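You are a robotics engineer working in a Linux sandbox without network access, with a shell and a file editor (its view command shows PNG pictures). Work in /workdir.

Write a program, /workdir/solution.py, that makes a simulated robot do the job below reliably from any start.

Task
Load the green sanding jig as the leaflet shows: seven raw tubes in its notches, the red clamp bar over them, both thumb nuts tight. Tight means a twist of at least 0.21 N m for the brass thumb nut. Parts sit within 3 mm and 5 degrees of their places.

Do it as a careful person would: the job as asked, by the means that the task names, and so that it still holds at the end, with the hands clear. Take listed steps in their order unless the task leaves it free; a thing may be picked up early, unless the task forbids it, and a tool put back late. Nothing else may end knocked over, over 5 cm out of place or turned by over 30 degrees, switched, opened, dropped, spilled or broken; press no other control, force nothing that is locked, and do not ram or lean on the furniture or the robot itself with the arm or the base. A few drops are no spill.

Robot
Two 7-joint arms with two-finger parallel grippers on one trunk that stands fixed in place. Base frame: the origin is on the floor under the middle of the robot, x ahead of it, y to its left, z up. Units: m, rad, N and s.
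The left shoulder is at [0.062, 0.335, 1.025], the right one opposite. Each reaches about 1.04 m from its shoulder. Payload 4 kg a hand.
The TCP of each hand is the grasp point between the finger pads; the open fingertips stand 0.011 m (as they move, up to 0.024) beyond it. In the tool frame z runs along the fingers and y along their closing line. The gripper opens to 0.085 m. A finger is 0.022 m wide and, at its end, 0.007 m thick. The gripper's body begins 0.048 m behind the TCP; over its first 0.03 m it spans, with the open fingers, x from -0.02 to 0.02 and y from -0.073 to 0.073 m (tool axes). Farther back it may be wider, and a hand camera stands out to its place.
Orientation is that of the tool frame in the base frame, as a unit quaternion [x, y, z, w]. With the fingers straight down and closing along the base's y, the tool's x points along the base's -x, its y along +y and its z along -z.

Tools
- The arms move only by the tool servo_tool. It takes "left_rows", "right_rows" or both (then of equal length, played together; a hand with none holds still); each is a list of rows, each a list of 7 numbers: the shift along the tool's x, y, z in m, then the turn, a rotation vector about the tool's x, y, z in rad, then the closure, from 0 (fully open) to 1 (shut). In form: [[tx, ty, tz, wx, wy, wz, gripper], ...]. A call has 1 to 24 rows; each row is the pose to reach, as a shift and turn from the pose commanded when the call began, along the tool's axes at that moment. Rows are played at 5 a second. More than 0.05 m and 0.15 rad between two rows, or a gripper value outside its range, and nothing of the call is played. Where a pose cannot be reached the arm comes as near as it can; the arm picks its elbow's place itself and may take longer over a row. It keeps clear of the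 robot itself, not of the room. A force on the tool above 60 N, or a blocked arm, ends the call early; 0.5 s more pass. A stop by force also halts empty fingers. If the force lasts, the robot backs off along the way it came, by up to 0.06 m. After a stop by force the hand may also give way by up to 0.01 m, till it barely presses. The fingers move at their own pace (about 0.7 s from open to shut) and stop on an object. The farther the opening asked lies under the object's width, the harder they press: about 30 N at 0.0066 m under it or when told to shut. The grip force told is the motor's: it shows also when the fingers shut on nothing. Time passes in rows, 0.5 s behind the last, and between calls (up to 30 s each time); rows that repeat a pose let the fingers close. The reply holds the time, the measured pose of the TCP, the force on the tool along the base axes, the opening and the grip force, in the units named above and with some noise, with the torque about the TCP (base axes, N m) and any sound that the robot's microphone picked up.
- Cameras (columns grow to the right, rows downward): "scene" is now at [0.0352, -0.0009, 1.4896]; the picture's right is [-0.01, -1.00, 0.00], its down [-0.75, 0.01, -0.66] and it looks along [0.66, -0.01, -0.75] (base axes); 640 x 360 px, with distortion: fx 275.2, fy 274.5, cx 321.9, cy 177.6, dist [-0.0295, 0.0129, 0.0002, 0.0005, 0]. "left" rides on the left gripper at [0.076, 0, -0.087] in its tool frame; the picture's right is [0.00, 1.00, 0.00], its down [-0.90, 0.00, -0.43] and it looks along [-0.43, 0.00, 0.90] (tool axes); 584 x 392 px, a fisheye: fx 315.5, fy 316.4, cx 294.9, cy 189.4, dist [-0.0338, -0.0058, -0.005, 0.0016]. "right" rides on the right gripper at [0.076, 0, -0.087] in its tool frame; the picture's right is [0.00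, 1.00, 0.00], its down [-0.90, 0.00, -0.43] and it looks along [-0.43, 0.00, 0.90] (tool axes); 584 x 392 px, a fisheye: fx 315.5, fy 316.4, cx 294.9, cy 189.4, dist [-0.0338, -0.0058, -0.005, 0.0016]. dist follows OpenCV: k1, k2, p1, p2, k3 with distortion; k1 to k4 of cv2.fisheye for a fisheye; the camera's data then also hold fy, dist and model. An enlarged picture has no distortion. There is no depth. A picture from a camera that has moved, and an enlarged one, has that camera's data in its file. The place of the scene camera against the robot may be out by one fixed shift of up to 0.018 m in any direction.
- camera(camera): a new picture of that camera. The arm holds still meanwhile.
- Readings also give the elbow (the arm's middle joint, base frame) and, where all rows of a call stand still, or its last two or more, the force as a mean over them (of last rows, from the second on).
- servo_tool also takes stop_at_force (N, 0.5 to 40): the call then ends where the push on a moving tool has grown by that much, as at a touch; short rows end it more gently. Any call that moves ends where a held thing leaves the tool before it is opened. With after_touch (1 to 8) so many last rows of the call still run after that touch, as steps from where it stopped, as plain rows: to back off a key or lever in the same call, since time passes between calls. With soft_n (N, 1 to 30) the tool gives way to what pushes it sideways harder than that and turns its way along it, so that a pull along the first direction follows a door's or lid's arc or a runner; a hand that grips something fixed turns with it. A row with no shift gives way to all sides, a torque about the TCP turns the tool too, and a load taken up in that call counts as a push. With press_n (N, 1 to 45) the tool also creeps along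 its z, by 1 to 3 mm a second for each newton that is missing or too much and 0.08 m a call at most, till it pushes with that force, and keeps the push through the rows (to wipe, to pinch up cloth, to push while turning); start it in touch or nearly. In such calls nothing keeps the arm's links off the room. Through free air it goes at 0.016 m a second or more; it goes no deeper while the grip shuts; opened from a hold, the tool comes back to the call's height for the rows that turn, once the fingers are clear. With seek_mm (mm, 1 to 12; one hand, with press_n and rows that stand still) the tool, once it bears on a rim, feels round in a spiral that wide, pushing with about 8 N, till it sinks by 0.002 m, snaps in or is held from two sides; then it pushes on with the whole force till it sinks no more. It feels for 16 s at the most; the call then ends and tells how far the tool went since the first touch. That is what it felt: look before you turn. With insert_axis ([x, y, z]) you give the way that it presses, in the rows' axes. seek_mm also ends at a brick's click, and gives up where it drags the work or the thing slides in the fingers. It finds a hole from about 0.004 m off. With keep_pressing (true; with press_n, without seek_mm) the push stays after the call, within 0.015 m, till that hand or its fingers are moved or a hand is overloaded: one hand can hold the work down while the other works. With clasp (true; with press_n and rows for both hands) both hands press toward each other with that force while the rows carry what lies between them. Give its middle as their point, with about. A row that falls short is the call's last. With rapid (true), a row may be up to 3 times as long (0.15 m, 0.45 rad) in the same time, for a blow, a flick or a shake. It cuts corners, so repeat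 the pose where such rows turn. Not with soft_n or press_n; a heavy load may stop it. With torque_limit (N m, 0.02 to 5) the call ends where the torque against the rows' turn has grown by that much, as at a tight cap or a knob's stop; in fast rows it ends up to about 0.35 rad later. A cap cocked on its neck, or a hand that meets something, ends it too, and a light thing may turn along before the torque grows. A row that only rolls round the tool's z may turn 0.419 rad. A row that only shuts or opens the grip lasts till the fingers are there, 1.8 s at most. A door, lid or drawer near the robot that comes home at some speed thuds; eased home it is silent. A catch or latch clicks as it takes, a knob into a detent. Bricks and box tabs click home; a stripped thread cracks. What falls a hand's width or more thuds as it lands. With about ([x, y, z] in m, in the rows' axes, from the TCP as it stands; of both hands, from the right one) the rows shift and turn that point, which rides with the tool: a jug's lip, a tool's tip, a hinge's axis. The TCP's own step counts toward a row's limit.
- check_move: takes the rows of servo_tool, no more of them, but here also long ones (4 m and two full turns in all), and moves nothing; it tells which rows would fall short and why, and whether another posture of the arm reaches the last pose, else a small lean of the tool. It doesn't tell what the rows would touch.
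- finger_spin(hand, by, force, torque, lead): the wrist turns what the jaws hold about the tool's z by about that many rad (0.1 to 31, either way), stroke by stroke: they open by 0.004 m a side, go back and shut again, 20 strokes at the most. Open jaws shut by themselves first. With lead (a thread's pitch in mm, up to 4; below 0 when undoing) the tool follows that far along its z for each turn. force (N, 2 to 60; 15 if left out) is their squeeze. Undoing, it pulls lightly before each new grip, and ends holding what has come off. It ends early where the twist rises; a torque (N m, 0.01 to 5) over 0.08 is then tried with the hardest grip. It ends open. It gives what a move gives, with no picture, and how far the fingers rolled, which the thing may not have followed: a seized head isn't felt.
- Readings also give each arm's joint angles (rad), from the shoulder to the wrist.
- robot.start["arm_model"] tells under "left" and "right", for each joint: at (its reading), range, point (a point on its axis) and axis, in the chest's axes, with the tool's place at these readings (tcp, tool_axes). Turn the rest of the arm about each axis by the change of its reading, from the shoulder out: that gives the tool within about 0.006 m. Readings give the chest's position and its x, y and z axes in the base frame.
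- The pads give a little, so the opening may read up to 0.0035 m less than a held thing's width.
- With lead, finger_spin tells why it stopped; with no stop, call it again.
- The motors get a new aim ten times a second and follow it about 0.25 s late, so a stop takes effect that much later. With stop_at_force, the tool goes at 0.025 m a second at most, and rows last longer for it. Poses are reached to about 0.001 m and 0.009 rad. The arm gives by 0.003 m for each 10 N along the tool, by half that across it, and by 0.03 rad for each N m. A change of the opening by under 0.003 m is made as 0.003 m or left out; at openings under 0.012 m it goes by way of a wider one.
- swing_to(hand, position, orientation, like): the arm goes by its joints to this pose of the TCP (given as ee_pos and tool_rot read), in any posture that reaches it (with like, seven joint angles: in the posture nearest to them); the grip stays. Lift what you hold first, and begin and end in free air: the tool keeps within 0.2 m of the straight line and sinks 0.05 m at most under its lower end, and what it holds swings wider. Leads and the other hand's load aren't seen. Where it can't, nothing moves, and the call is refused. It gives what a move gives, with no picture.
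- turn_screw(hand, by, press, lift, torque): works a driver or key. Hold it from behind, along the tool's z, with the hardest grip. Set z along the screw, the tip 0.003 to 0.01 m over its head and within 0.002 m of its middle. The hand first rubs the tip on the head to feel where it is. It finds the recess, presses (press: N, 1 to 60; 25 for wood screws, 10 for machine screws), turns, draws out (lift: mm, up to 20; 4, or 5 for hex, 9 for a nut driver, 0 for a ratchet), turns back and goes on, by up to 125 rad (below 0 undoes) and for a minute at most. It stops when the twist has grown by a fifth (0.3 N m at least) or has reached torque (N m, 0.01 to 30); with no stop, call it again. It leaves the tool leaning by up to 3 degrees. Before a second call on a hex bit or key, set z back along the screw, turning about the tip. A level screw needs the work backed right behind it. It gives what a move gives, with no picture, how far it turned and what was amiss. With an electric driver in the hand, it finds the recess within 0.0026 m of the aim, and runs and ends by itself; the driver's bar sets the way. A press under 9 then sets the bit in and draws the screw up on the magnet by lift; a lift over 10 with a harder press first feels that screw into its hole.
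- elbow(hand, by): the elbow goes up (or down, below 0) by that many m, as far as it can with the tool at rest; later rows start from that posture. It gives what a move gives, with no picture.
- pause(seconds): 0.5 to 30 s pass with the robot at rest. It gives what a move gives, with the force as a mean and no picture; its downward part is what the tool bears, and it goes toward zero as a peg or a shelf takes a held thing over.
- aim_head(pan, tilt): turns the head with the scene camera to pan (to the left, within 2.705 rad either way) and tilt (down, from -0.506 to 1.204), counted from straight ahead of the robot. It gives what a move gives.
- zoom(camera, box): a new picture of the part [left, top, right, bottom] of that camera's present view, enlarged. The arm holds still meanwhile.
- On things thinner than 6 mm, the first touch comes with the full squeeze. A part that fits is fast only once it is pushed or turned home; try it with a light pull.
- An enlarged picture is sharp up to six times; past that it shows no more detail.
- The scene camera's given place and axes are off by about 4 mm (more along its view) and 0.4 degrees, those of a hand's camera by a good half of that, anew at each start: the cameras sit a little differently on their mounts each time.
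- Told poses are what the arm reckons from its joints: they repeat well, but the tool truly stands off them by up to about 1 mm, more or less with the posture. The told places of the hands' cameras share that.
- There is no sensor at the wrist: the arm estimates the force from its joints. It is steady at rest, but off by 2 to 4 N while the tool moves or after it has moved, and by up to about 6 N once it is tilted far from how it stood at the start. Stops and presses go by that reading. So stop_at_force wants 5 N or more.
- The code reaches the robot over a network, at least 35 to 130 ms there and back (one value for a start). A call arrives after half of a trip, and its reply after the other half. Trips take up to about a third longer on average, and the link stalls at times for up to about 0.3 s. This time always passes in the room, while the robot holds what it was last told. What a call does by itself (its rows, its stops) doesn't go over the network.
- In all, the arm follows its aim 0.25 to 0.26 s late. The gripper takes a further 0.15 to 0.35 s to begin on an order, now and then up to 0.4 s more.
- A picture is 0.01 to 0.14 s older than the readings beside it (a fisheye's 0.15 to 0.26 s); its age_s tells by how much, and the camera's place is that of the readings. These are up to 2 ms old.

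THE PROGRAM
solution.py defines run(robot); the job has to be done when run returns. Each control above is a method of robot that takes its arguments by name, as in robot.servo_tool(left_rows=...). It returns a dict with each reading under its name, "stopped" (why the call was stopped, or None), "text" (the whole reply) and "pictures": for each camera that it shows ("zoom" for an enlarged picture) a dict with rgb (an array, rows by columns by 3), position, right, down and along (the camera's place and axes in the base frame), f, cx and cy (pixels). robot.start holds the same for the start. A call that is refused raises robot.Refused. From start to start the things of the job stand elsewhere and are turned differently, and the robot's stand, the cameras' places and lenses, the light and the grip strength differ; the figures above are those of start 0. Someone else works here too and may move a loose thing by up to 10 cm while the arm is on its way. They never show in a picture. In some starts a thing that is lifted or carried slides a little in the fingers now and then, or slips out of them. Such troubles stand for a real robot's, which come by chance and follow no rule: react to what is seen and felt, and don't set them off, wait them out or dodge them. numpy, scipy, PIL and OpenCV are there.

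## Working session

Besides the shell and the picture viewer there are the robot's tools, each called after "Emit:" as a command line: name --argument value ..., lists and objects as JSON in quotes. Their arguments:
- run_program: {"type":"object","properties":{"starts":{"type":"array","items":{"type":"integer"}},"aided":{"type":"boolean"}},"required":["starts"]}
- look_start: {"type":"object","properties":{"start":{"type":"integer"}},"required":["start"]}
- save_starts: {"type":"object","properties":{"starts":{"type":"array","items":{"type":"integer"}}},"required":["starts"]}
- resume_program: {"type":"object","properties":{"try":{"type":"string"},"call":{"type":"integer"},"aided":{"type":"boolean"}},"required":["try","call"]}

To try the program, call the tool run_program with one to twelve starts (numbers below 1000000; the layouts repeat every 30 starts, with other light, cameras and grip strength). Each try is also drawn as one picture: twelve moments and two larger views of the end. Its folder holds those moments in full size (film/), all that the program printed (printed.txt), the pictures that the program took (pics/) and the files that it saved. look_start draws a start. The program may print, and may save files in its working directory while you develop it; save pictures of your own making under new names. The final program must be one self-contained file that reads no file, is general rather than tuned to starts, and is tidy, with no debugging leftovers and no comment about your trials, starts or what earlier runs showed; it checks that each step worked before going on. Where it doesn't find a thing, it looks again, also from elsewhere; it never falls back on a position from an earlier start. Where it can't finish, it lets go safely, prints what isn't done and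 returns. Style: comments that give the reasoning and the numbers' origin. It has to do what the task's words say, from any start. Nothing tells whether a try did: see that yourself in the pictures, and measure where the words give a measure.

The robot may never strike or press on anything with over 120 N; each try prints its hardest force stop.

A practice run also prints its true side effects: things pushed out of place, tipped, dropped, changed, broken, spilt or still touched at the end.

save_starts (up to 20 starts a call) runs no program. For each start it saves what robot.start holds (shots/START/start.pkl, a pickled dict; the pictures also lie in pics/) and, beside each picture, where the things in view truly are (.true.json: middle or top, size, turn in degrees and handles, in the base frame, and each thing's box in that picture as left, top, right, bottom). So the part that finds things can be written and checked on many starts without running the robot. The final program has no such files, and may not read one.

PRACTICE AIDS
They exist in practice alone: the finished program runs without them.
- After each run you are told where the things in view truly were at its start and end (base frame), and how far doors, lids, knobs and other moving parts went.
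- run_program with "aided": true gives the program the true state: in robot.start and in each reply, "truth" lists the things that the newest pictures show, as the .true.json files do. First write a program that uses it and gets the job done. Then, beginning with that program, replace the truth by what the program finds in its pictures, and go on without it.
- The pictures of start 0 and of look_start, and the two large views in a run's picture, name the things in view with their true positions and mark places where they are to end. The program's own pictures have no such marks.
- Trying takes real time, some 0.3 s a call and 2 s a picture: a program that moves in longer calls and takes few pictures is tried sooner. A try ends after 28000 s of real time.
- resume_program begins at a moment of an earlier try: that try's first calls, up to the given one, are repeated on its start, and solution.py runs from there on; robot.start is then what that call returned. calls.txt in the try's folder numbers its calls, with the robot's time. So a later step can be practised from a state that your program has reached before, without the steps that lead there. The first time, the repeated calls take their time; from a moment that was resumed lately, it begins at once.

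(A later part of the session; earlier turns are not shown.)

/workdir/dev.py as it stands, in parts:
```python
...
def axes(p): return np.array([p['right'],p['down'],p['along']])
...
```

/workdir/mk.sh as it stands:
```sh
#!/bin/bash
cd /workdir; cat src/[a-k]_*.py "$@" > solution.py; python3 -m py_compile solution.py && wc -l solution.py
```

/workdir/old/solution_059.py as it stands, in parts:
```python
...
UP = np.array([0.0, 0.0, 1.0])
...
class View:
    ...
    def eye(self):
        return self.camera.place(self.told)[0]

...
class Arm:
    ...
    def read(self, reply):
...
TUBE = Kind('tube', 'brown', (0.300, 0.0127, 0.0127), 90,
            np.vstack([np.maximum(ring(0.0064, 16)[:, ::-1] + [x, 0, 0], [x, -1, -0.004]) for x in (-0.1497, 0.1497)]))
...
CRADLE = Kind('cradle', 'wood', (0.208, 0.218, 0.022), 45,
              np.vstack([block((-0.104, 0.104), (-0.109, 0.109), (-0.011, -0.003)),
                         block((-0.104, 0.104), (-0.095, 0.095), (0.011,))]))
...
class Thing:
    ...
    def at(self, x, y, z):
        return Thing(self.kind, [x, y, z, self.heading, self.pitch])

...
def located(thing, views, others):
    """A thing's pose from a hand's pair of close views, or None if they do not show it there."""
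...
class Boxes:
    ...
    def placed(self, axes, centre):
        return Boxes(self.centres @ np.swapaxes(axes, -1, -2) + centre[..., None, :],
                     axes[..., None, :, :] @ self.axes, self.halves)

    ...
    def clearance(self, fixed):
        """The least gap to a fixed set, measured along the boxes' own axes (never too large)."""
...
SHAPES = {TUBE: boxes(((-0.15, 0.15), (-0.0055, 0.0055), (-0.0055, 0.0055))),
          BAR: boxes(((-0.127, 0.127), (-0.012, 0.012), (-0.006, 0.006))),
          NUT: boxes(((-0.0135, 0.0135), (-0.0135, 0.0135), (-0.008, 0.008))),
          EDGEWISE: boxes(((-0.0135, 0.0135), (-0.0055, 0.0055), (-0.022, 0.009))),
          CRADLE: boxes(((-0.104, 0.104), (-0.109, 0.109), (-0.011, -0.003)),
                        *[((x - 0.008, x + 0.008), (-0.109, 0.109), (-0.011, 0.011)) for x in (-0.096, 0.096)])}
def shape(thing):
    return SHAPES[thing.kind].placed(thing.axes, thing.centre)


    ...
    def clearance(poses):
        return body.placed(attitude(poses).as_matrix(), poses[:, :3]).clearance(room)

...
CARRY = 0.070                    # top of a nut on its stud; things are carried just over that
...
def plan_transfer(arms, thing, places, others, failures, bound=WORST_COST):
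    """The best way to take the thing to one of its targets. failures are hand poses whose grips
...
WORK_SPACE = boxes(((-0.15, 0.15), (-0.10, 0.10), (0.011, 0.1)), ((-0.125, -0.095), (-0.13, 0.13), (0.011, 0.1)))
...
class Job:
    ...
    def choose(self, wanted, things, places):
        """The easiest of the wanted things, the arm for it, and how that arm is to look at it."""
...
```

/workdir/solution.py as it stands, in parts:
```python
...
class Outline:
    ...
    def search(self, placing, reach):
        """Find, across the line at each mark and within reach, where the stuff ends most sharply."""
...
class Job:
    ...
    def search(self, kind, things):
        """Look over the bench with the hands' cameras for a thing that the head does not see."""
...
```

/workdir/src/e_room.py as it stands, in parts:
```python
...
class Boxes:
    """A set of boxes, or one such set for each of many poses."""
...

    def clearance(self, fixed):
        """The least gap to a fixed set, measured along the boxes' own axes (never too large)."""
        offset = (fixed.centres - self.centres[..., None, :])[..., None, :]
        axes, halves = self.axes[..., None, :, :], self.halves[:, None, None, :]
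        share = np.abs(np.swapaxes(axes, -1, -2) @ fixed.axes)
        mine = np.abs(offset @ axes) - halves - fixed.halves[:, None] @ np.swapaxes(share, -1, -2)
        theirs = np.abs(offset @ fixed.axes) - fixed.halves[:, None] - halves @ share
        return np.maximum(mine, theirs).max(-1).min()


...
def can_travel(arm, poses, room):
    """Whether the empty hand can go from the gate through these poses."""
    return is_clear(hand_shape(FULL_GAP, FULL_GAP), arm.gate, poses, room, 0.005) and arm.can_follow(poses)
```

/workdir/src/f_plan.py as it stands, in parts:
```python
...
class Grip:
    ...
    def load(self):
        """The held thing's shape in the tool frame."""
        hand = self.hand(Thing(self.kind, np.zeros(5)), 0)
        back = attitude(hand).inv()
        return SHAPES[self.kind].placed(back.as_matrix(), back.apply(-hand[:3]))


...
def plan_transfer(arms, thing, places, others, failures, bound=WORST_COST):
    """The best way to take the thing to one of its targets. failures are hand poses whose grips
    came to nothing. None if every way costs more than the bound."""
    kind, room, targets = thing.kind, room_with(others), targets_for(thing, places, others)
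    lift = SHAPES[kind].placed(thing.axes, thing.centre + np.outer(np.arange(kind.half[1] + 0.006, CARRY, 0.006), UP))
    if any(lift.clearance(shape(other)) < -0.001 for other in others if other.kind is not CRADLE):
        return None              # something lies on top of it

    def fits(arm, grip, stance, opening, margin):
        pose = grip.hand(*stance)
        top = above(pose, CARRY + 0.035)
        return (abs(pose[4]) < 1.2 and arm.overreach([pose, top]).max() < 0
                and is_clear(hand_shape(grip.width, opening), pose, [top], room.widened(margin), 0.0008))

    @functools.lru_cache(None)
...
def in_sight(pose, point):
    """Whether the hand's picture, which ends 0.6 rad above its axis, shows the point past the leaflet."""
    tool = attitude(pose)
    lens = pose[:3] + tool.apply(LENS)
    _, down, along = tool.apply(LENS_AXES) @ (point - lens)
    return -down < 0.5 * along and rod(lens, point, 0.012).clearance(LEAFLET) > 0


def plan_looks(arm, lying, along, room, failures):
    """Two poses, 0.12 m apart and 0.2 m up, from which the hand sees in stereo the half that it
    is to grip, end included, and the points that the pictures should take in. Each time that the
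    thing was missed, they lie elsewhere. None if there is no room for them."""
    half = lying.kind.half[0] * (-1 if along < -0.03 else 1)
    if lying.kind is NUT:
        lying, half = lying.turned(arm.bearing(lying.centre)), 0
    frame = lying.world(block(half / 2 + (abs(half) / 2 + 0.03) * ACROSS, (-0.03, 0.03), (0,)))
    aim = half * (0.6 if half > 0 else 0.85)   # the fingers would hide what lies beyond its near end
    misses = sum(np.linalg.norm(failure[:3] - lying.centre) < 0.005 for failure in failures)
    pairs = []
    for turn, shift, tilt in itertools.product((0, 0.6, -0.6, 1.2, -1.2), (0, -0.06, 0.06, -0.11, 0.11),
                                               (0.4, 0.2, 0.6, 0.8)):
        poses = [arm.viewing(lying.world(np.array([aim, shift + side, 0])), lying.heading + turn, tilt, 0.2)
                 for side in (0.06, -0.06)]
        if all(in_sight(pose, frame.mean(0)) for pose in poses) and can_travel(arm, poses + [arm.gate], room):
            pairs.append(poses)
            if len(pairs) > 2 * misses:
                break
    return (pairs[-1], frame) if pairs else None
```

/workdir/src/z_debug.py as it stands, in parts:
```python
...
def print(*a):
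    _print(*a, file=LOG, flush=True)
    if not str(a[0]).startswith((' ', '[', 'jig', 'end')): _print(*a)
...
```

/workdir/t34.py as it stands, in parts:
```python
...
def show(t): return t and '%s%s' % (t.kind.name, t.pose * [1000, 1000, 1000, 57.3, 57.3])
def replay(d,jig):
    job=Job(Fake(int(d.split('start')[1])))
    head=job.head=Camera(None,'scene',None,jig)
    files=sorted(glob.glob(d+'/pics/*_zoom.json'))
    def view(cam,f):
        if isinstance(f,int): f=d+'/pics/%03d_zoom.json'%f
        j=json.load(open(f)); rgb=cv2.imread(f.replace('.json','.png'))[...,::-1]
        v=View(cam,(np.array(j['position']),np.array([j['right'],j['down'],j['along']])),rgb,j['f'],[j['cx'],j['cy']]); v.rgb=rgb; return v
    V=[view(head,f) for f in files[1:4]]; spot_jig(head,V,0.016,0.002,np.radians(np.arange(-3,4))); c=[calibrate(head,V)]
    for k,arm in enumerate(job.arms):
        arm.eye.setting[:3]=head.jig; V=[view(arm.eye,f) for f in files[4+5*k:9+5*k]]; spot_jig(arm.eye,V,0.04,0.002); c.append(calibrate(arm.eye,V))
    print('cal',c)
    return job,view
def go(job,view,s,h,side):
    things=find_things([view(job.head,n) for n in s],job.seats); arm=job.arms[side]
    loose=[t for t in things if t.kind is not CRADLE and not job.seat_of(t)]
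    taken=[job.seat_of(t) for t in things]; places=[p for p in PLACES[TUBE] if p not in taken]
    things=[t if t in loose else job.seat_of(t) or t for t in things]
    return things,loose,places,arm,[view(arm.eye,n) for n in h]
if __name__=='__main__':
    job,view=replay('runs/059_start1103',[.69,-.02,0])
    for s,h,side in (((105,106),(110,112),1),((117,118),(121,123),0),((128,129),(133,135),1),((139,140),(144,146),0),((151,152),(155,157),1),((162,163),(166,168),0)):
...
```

```bash
cd /workdir && cat > t35.py <<'E'
from t34 import *
job,view=replay('runs/059_start1103',[.69,-.02,0])
for s,h,side in (((105,106),(110,112),0),((117,118),(121,123),1),((139,140),(144,146),1),((162,163),(166,168),1)):
        things,loose,places,arm,views=go(job,view,s,h,side)
        thing=[t for t in loose if shape(t).clearance(WORK_SPACE)<0][0]
        near=[thing]+[o for o in loose if o is not thing and shape(o).clearance(shape(thing))<0.025]
        measured={o:located(o,views,things) for o in near}
        print(s,arm.side)
        for o,m in measured.items(): print('   ',show(o),'->',show(m),getattr(m,'support',None),m and len(m.seen))
        things=[measured.get(o) or o for o in things]
        for t in filter(None,measured.values()):
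            others=[o for o in things if o is not t]
            r=plan_transfer([arm],t,places,others,[]); print('      plan',show(t),r and r.cost)
            lift = SHAPES[t.kind].placed(t.axes, t.centre + np.outer(np.arange(t.kind.half[1] + 0.006, CARRY, 0.006), UP))
            print('       lift',[round(1000*lift.clearance(shape(o)),1) for o in others if o.kind is TUBE])
E
python3 t35.py
```

```text
cal [np.float64(0.9258457620807247), np.float64(0.8734587203013569), np.float64(0.8742958396984193)]
(105, 106) left
    tube[ -18.69 -135.64    6.35   35.2    -0.  ] -> tube[ -32.81 -128.44   26.99   32.5    -4.08] 0.926829268292683 80
    tube[ -11.1  -229.7    22.05   -0.91    0.  ] -> None None None
    tube[ -11.88 -168.11   22.05   -1.07   -0.  ] -> tube[ -15.97 -169.32   22.05   -1.07   -0.  ] 0.42105263157894735 36
      plan tube[ -32.81 -128.44   26.99   32.5    -4.08] None
       lift [np.float64(69.8), np.float64(38.8), np.float64(101.1), np.float64(132.2), np.float64(8.2), np.float64(-2.3)]
      plan tube[ -15.97 -169.32   22.05   -1.07   -0.  ] None
       lift [np.float64(111.2), np.float64(80.0), np.float64(142.0), np.float64(173.4), np.float64(48.9), np.float64(-13.3)]
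(117, 118) right
    tube[ -29.21 -135.05   16.35   35.15   -0.  ] -> tube[ -34.2  -128.11   30.07   32.3    -4.54] 0.9293590127031275 80
    tube[ -11.17 -229.77   22.05   -0.94    0.  ] -> None None None
    tube[ -12.03 -168.13   22.05   -1.08   -0.  ] -> tube[ -14.3  -168.03   22.06   -1.76    0.  ] 0.8235294117647058 31
      plan tube[ -34.2  -128.11   30.07   32.3    -4.54] 2.3021380092237687
       lift [np.float64(70.5), np.float64(101.7), np.float64(39.7), np.float64(132.6), np.float64(9.0), np.float64(-0.4)]
      plan tube[ -14.3  -168.03   22.06   -1.76    0.  ] None
       lift [np.float64(110.7), np.float64(141.7), np.float64(79.6), np.float64(173.2), np.float64(48.5), np.float64(-17.1)]
(139, 140) right
    tube[ -19.11 -135.94    6.35   35.18   -0.  ] -> tube[ -34.4  -127.99   30.07   32.34   -4.51] 0.925 75
    tube[ -11.3  -229.7    22.05   -0.96   -0.  ] -> None None None
    tube[ -11.87 -168.08   22.05   -1.11   -0.  ] -> tube[ -13.91 -168.11   22.05   -1.5     0.  ] 0.8125 28
      plan tube[ -34.4  -127.99   30.07   32.34   -4.51] 2.301722287890558
       lift [np.float64(70.8), np.float64(101.7), np.float64(39.6), np.float64(133.1), np.float64(8.9), np.float64(-0.4)]
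      plan tube[ -13.91 -168.11   22.05   -1.5     0.  ] None
       lift [np.float64(111.4), np.float64(142.3), np.float64(80.2), np.float64(173.6), np.float64(49.1), np.float64(-17.0)]
(162, 163) right
    tube[ -18.97 -135.72    6.35   35.17   -0.  ] -> tube[ -34.27 -128.18   30.36   32.33   -4.61] 0.925 75
    tube[ -11.04 -229.71   22.05   -0.97   -0.  ] -> None None None
    tube[ -11.87 -168.11   22.05   -1.11   -0.  ] -> tube[ -14.71 -168.15   22.05   -1.5     0.  ] 0.6666666666666666 28
      plan tube[ -34.27 -128.18   30.36   32.33   -4.61] 2.301932475144857
       lift [np.float64(70.6), np.float64(39.4), np.float64(101.7), np.float64(132.8), np.float64(8.7), np.float64(-0.3)]
      plan tube[ -14.71 -168.15   22.05   -1.5     0.  ] None
       lift [np.float64(111.2), np.float64(80.2), np.float64(142.2), np.float64(173.5), np.float64(49.1), np.float64(-17.6)]
```

```bash
cd /workdir && python3 - <<'E'
def sub(p,a,b):
    s=open(p).read(); assert s.count(a)==1,(p,a,s.count(a)); open(p,'w').write(s.replace(a,b))
sub('src/e_room.py','''    def clearance(self, fixed):
''','''    def sliced(self, count):
        """A single box in short lengths: the gap of long ones that cross at a slant comes out far too small."""
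        halves = self.halves / [count, 1, 1]
        offsets = np.outer(np.arange(1 - count, count, 2), halves[0, 0] * self.axes[0, :, 0])
        return Boxes(self.centres + offsets, self.axes.repeat(count, 0), halves.repeat(count, 0))

    def clearance(self, fixed):
''')
sub('src/f_plan.py','''    if any(lift.clearance(shape(other)) < -0.001 for other in others if other.kind is not CRADLE):
''','''    if any(lift.clearance(shape(other).sliced(12)) < -0.001 for other in others if other.kind is not CRADLE):
''')
sub('src/f_plan.py','''        if all(in_sight(pose, frame.mean(0)) for pose in poses) and can_travel(arm, poses + [arm.gate], room):
''','''        # At the end of the arm's reach the two are drawn together, and would tell no height.
        apart = (poses[0] - poses[1])[:3] @ lying.axes[:, 1] > 0.06
        if apart and all(in_sight(pose, frame.mean(0)) for pose in poses) and can_travel(arm, poses + [arm.gate], room):
''')
E
python3 t35.py | grep -v "^    tube" | sed 's/np.float64//g'
cat > t36.py <<'E'
"""plan_looks old vs new over random tube and bar poses"""
from vis import *
from multiprocessing import Pool
OLD={}; exec(open('old/solution_059.py').read(),OLD)
class Fake:
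    def __init__(s,n): s.start=pickle.load(open(f'shots/{n}/start.pkl','rb'))
def one(seed):
    r=np.random.default_rng(seed); jig=[r.choice([.685,.735]),r.choice([-.072,-.022,.028,.078,.128]),0]
    kind=r.choice(['TUBE','TUBE','BAR']); x,y,h=r.uniform(-.12,.1),r.uniform(-.36,.3),r.choice([r.normal(0,.15),r.uniform(-1.57,1.57)])
    out=[]
    for G in (OLD,globals()):
        job=G['Job'](Fake(0)); K=G[kind]
        for a in job.arms: a.eye.setting[:3]=jig
        cradle=G['Thing'](G['CRADLE'],[0,-0.262,0.011,0,0]); t=G['Thing'](K,[x,y,0,h,0]); t=t.at(x,y,G['resting_height'](t,[cradle]))
        if G['shape'](t).clearance(G['room_with']([cradle]))<-0.002: return None
        job.empty=G['PLACES'][K]
        try: arm,_,(poses,frame)=job.choose([t],[t,cradle],G['PLACES'][K])
        except G['Trouble']: out.append(None); continue
        out.append((arm.side,abs((poses[0]-poses[1])[:3]@t.axes[:,1]),np.array(poses)))
    return kind,jig,np.array([x,y,h]),out
if __name__=='__main__':
    with Pool(2) as p: R=[r for r in p.map(one,range(int(sys.argv[1])),1) if r]
    same=0
    for kind,jig,pose,(a,b) in R:
        if a and b and a[0]==b[0] and np.allclose(a[2],b[2]): same+=1
        else: print(kind,jig,pose,a and a[:2],b and b[:2])
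    print(len(R),'same',same)
E
timeout 560 python3 t36.py 500
```

```text
cal [(0.9258457620807247), (0.8734587203013569), (0.8742958396984193)]
(105, 106) left
      plan tube[ -32.81 -128.44   26.99   32.5    -4.08] 3.96612507265153
       lift [(69.8), (38.8), (101.1), (132.2), (8.2), (-2.3)]
      plan tube[ -15.97 -169.32   22.05   -1.07   -0.  ] None
       lift [(111.2), (80.0), (142.0), (173.4), (48.9), (-13.3)]
(117, 118) right
      plan tube[ -34.2  -128.11   30.07   32.3    -4.54] 2.3021380092237687
       lift [(70.5), (101.7), (39.7), (132.6), (9.0), (-0.4)]
      plan tube[ -14.3  -168.03   22.06   -1.76    0.  ] None
       lift [(110.7), (141.7), (79.6), (173.2), (48.5), (-17.1)]
(139, 140) right
      plan tube[ -34.4  -127.99   30.07   32.34   -4.51] 2.301722287890558
       lift [(70.8), (101.7), (39.6), (133.1), (8.9), (-0.4)]
      plan tube[ -13.91 -168.11   22.05   -1.5     0.  ] None
       lift [(111.4), (142.3), (80.2), (173.6), (49.1), (-17.0)]
(162, 163) right
      plan tube[ -34.27 -128.18   30.36   32.33   -4.61] 2.301932475144857
       lift [(70.6), (39.4), (101.7), (132.8), (8.7), (-0.3)]
      plan tube[ -14.71 -168.15   22.05   -1.5     0.  ] None
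       lift [(111.2), (80.2), (142.2), (173.5), (49.1), (-17.6)]
BAR [np.float64(0.735), np.float64(0.128), 0] [ 0.06 -0.19  1.4 ] ('right', np.float64(0.026055038294600215)) ('right', np.float64(0.06681383705412525))
TUBE [np.float64(0.735), np.float64(0.128), 0] [ 0.04 -0.03  1.18] ('left', np.float64(0.0012270892557968696)) ('left', np.float64(0.06095078771260978))
TUBE [np.float64(0.685), np.float64(0.128), 0] [ 0.06 -0.27 -1.5 ] ('right', np.float64(0.04536746803877107)) ('right', np.float64(0.10522620231786316))
BAR [np.float64(0.735), np.float64(0.028), 0] [-0.01  0.07  1.2 ] ('left', np.float64(0.03894814156975267)) ('left', np.float64(0.09794281853913003))
TUBE [np.float64(0.685), np.float64(0.028), 0] [0.07 0.12 1.43] ('left', np.float64(0.026876462809556034)) ('left', np.float64(0.08651514110998211))
BAR [np.float64(0.735), np.float64(0.128), 0] [0.06 0.02 1.21] ('left', np.float64(0.000333788657377722)) ('left', np.float64(0.10882710721696949))
BAR [np.float64(0.735), np.float64(0.128), 0] [0.04 0.07 1.27] ('left', np.float64(0.026275910719464834)) ('left', np.float64(0.08611465817148034))
TUBE [np.float64(0.735), np.float64(0.128), 0] [ 0.03 -0.3  -1.35] ('left', np.float64(0.044813123733353354)) ('left', np.float64(0.07544660284530179))
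TUBE [np.float64(0.685), np.float64(-0.022), 0] [ 0.04 -0.07 -1.4 ] ('right', np.float64(0.047783212549974585)) ('right', np.float64(0.10773305376071964))
TUBE [np.float64(0.735), np.float64(-0.072), 0] [ 0.1  -0.11 -1.08] ('right', np.float64(0.00524760075175318)) ('right', np.float64(0.08971261513600153))
TUBE [np.float64(0.735), np.float64(0.028), 0] [ 0.   -0.03  1.45] ('right', np.float64(0.054934992025522836)) ('right', np.float64(0.0827776446372781))
113 same 102
```

```bash
cd /workdir && cat > t37.py <<'E'
"""sequence of head surveys of an unaided try, both halves joined, as one sheet: t37.py DIR [first last]"""
import sys,glob,json,cv2,numpy as np
d=sys.argv[1]; Z=[]
for f in sorted(glob.glob(d+'/pics/*_zoom.json')):
    j=json.load(open(f)); n=int(f.split('/')[-1][:3])
    Z.append((n,j['position'][2]>1.4,f.replace('.json','.png')))
S=[(a,b) for a,b in zip(Z[4:],Z[5:]) if a[1] and b[1] and b[0]==a[0]+1]
lo,hi=(int(sys.argv[2]),int(sys.argv[3])) if len(sys.argv)>2 else (0,99)
print([(a[0]) for a,b in S])
ims=[]
for a,b in S[lo:hi]:
    L,R=cv2.imread(b[2]),cv2.imread(a[2]); im=np.hstack([L[20:320,60:260],R[20:320,20:600]])
    im=cv2.resize(im,None,fx=.5,fy=.5,interpolation=cv2.INTER_AREA); cv2.putText(im,str(a[0]),(2,145),0,.5,(0,255,255),1); ims.append(np.uint8(255*(im/255.)**0.75))
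while len(ims)%4: ims.append(ims[0]*0)
cv2.imwrite('tmp/s%s.png'%d[-4:],np.vstack([np.hstack(ims[i:i+4]) for i in range(0,len(ims),4)]))
E
for s in 1104 1105 1106 1111; do python3 t37.py runs/059_start$s; done; python3 -c "
import cv2,numpy as np
cv2.imwrite('tmp/m.png',np.vstack([np.vstack([cv2.imread('tmp/s%d.png'%s),np.full((8,1560,3),255,np.uint8)]) for s in (1104,1105)]))
cv2.imwrite('tmp/m2.png',np.vstack([np.vstack([cv2.imread('tmp/s%d.png'%s),np.full((8,1560,3),255,np.uint8)]) for s in (1106,1111)]))"; timeout 400 python3 t31.py far | tail -20
```

```text
[51, 76, 100, 122, 145, 166, 188, 204, 215, 236, 259, 280, 304, 323, 343, 697]
[52, 77, 101, 123, 146, 167, 188, 210, 234, 254, 273, 694]
[50, 77, 101, 124, 146, 168, 189, 210, 225, 249, 268, 288, 642]
[53, 82, 105, 128, 150, 171, 193, 214, 238, 258, 278, 298, 652]
[0.685, -0.022, 0] 
     100  125  150  175  199  224  249  274 
330.0 DL4  DL3  DL3  DL4  DL4  DL4  -L4  -L3 
300.0 TL2  TL2  TL2  DL4  DL4  DL2  -L3  -L3 
270.0 TL2  TL2  TL2  DL2  DL2  -L3  -L4  -L4 
240.0 TL2  TL2  TL2  DL2  DL4  -L2  --   -L2 
210.0 TL2  TL2   ##   ##   ##   ##   ##   ## 
180.0 TL2  TL2   ##   ##   ##   ##   ##   ## 
150.0 TL2  TL2   ##   ##   ##   ##   ##   ## 
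[0.735, 0.078, 0] 
     100  125  150  175  199  224  249  274 
330.0 DL2  DL2  DL2  DL2  DL2  -L3  -L2  -L3 
300.0 TL2  TL2  DL2  DL2  DL2  -L3  -L4  -L3 
270.0 TL2  TL2  TL2  TL2  TL2  -L2  -L4  -L3 
240.0 TL2  TL2  TL2  DL2  -L4  -L2  -L2  -L3 
210.0 TL2  TL2   ##   ##   ##   ##   ##   ## 
180.0 TL2  TL2   ##   ##   ##   ##   ##   ## 
150.0 TL2  DL2   ##   ##   ##   ##   ##   ## 
```

View /workdir/tmp/m.png

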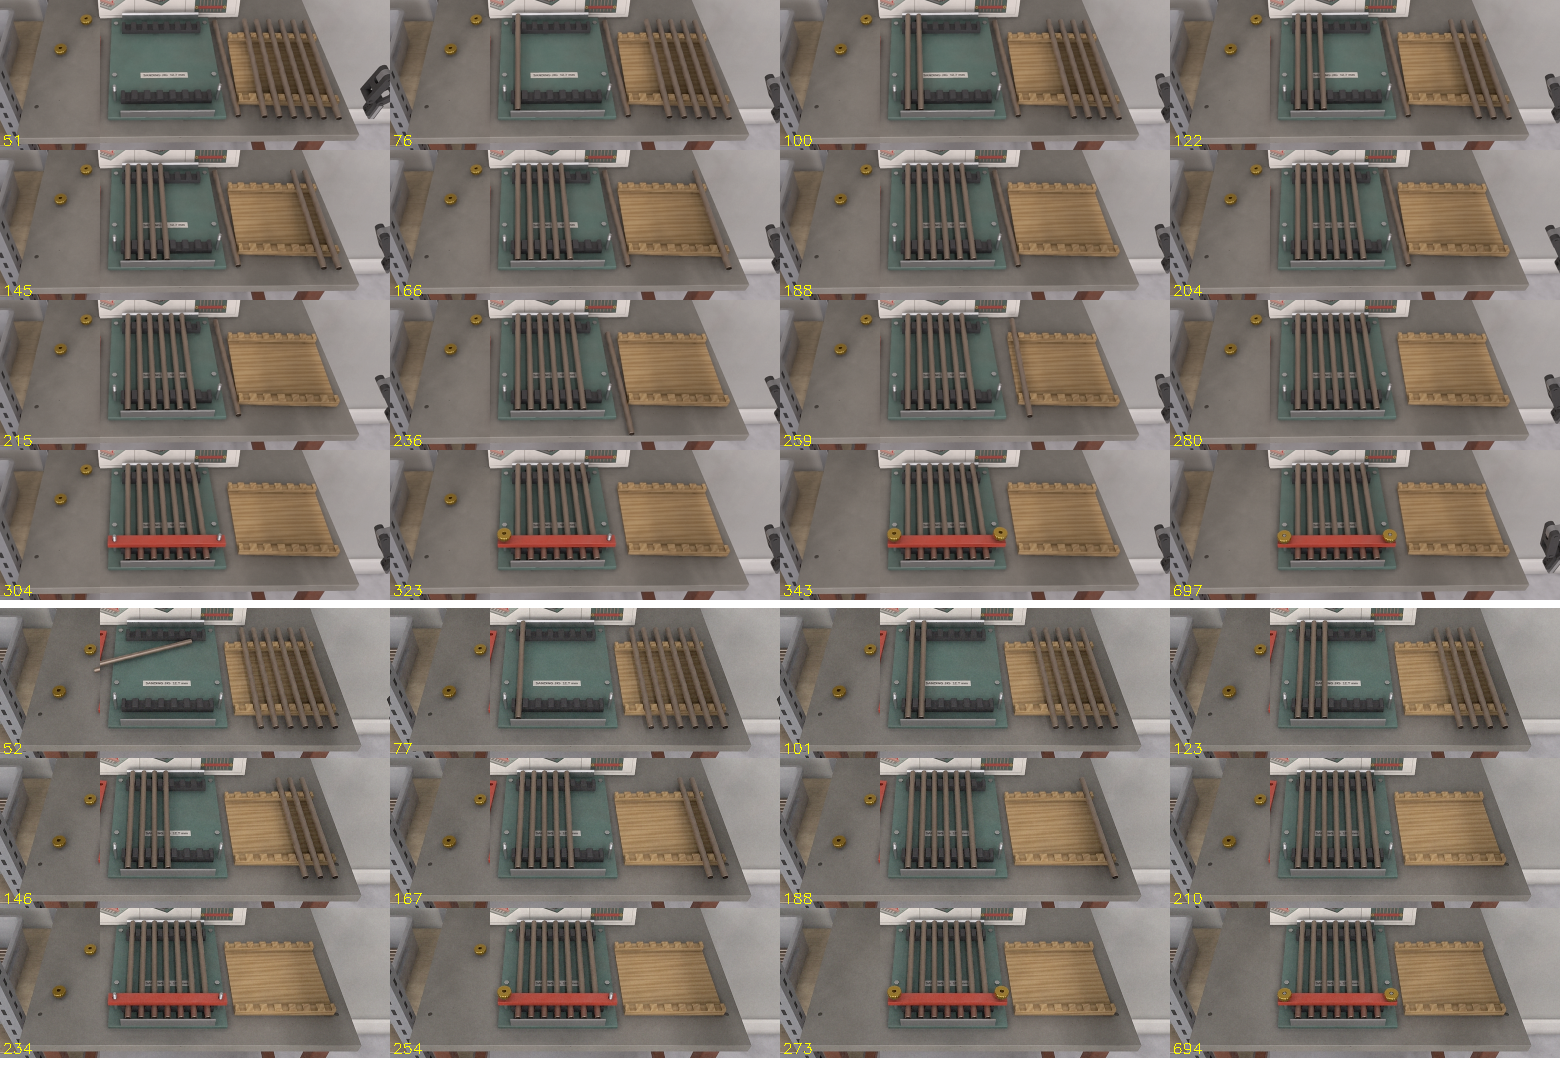

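View /workdir/tmp/m2.png

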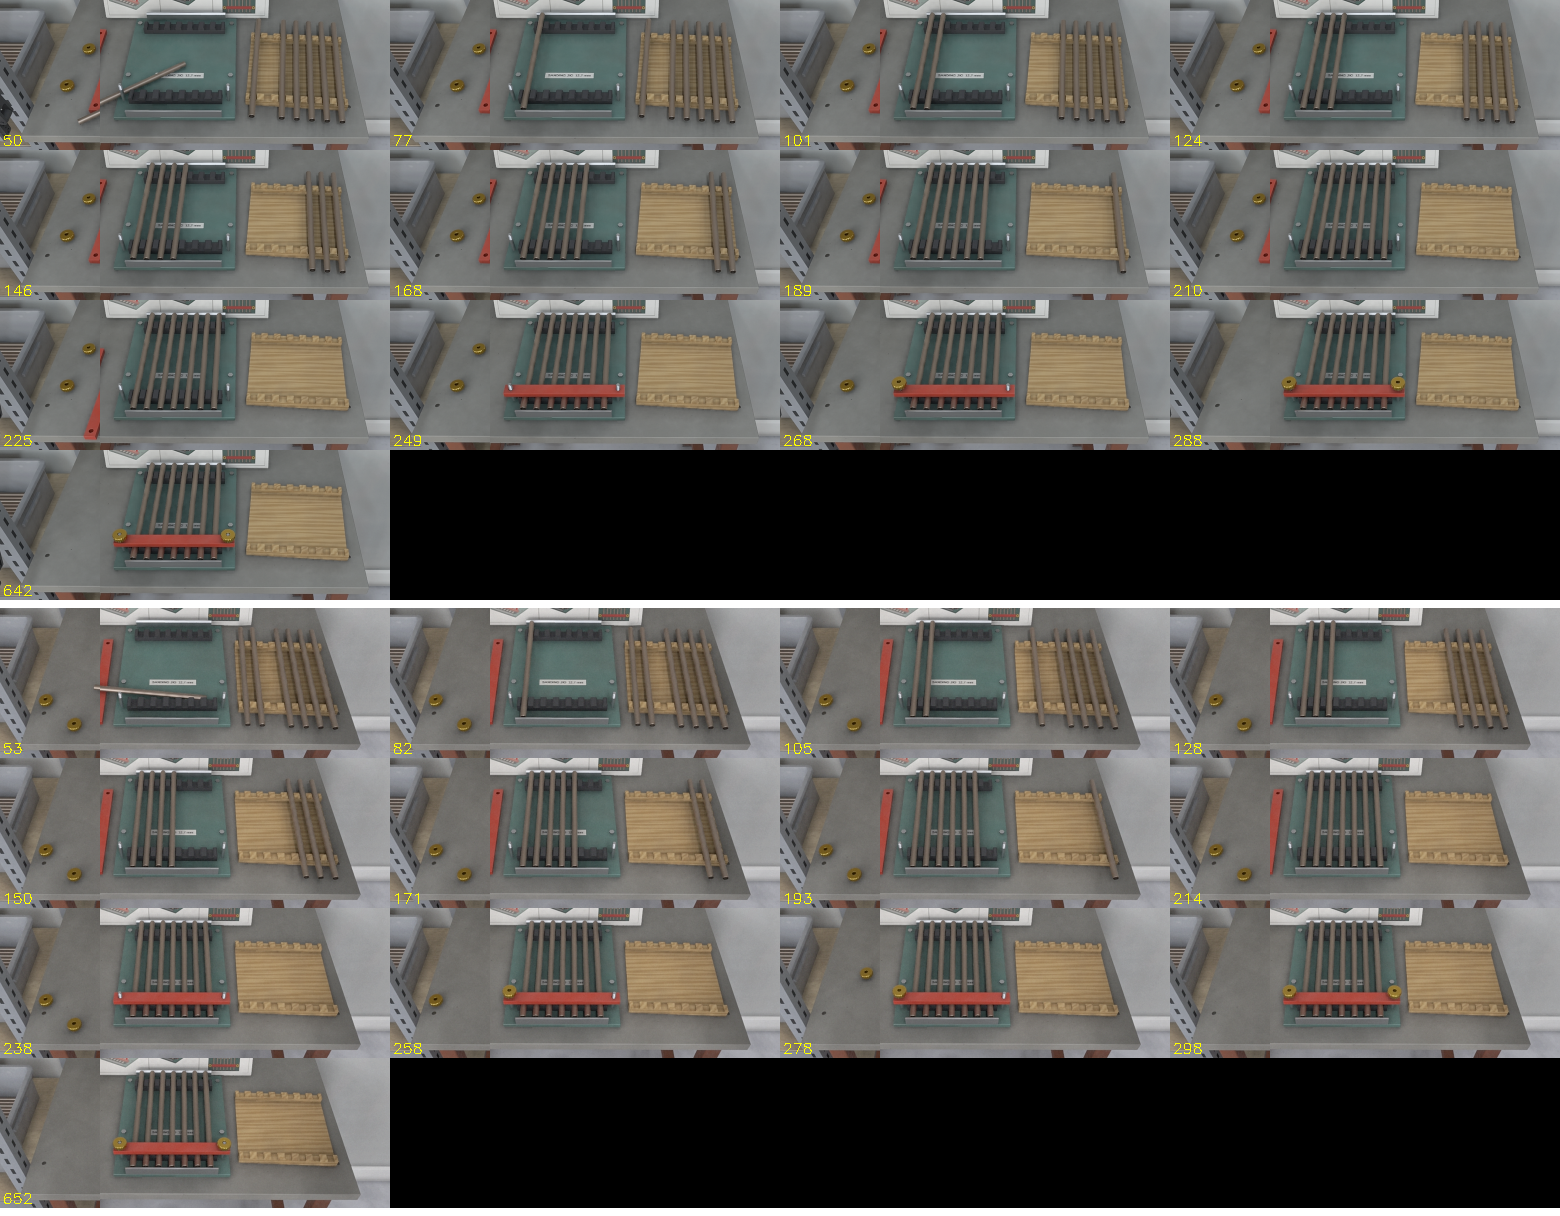

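```bash
cd /workdir && ./mk.sh && awk 'length>120 {print FNR": "length}' solution.py; rm -rf old/src_061 && cp -r src old/src_061 && cp solution.py old/solution_061.py && md5sum solution.py
python3 - <<'E'
import glob,re,numpy as np
allv=[]
for d in sorted(glob.glob('runs/030_start*')):
    L=[l for l in open(d+'/log.txt') if ' stroke ' in l]; out=[]
    for side in ('left','right'):
        v=[float(re.search(r'stroke \w+ (\S+)',l).group(1)) for l in L if side in l]
        out.append(' '.join('%.2f'%x for x in v)); allv+=v[3:]
    print(d[-3:],' | '.join(out))
print(len(allv),np.mean(allv),np.std(allv))
E
grep stroke runs/030_start301/log.txt | head -12
```

```text
1511 solution.py
38e0577f8b726e3ac43b448b08dbe374  solution.py
301 0.04 0.14 0.09 0.34 0.11 0.20 0.30 | -0.04 0.01 0.14 0.33 0.40 0.25 0.34
306 0.14 -0.04 0.14 0.48 0.39 | 0.01 0.03 0.39 0.30 0.34
311 0.13 0.06 0.07 0.33 0.34 | 0.10 0.03 0.35 0.47 0.40
312 0.06 0.08 0.11 0.35 0.35 | 0.06 0.06 0.34 0.38 0.21
316 0.13 0.08 0.16 0.30 0.55 | 0.08 0.21 0.37 0.39 0.50
318 0.12 0.09 0.06 0.23 0.25 | 0.13 0.12 0.23 0.24 0.23
321 0.17 0.15 0.19 0.24 0.32 | 0.07 0.01 0.40 0.28 0.20
323 -0.04 -0.02 0.08 0.09 0.29 0.33 | 0.07 0.05 0.22 0.20 0.28 0.25
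324 0.01 0.08 0.11 0.25 0.22 | 0.15 0.02 0.26 0.23 0.37
326 0.04 0.09 0.01 0.28 0.27 | 0.05 0.08 0.32 0.33 0.34
327 0.12 0.04 0.22 0.33 0.27 | 0.05 0.03 0.21 0.22 0.33
329 0.01 0.08 0.14 0.22 0.30 | 0.06 0.05 0.29 0.31 0.26
54 0.30203703703703716 0.0865036849917203
   [277] stroke left 0.04  nut z55 y-132 bar z40 y90 nut z55 y12
   [309] stroke right -0.04  nut z55 y-132 bar z40 y90 nut z55 y-56
   [341] stroke left 0.14  nut z55 y159 bar z40 y90 nut z55 y-56
   [373] stroke right 0.01  nut z55 y159 bar z40 y90 nut z55 y-124
   [405] stroke left 0.09  nut z54 y90 bar z40 y90 nut z55 y-124
   [437] stroke right 0.14  nut z54 y90 bar z40 y90 nut z54 y-164
   [469] stroke left 0.34  nut z54 y87 bar z40 y90 nut z54 y-164
   [501] stroke right 0.33  nut z54 y87 bar z40 y90 nut z54 y-166
   [533] stroke left 0.11  nut z54 y85 bar z40 y90 nut z54 y-166
   [565] stroke right 0.40  nut z54 y86 bar z40 y90 nut z54 y-168
   [597] stroke left 0.20  nut z54 y84 bar z40 y90 nut z54 y-168
   [629] stroke right 0.25  nut z54 y84 bar z40 y90 nut z54 y-169
```

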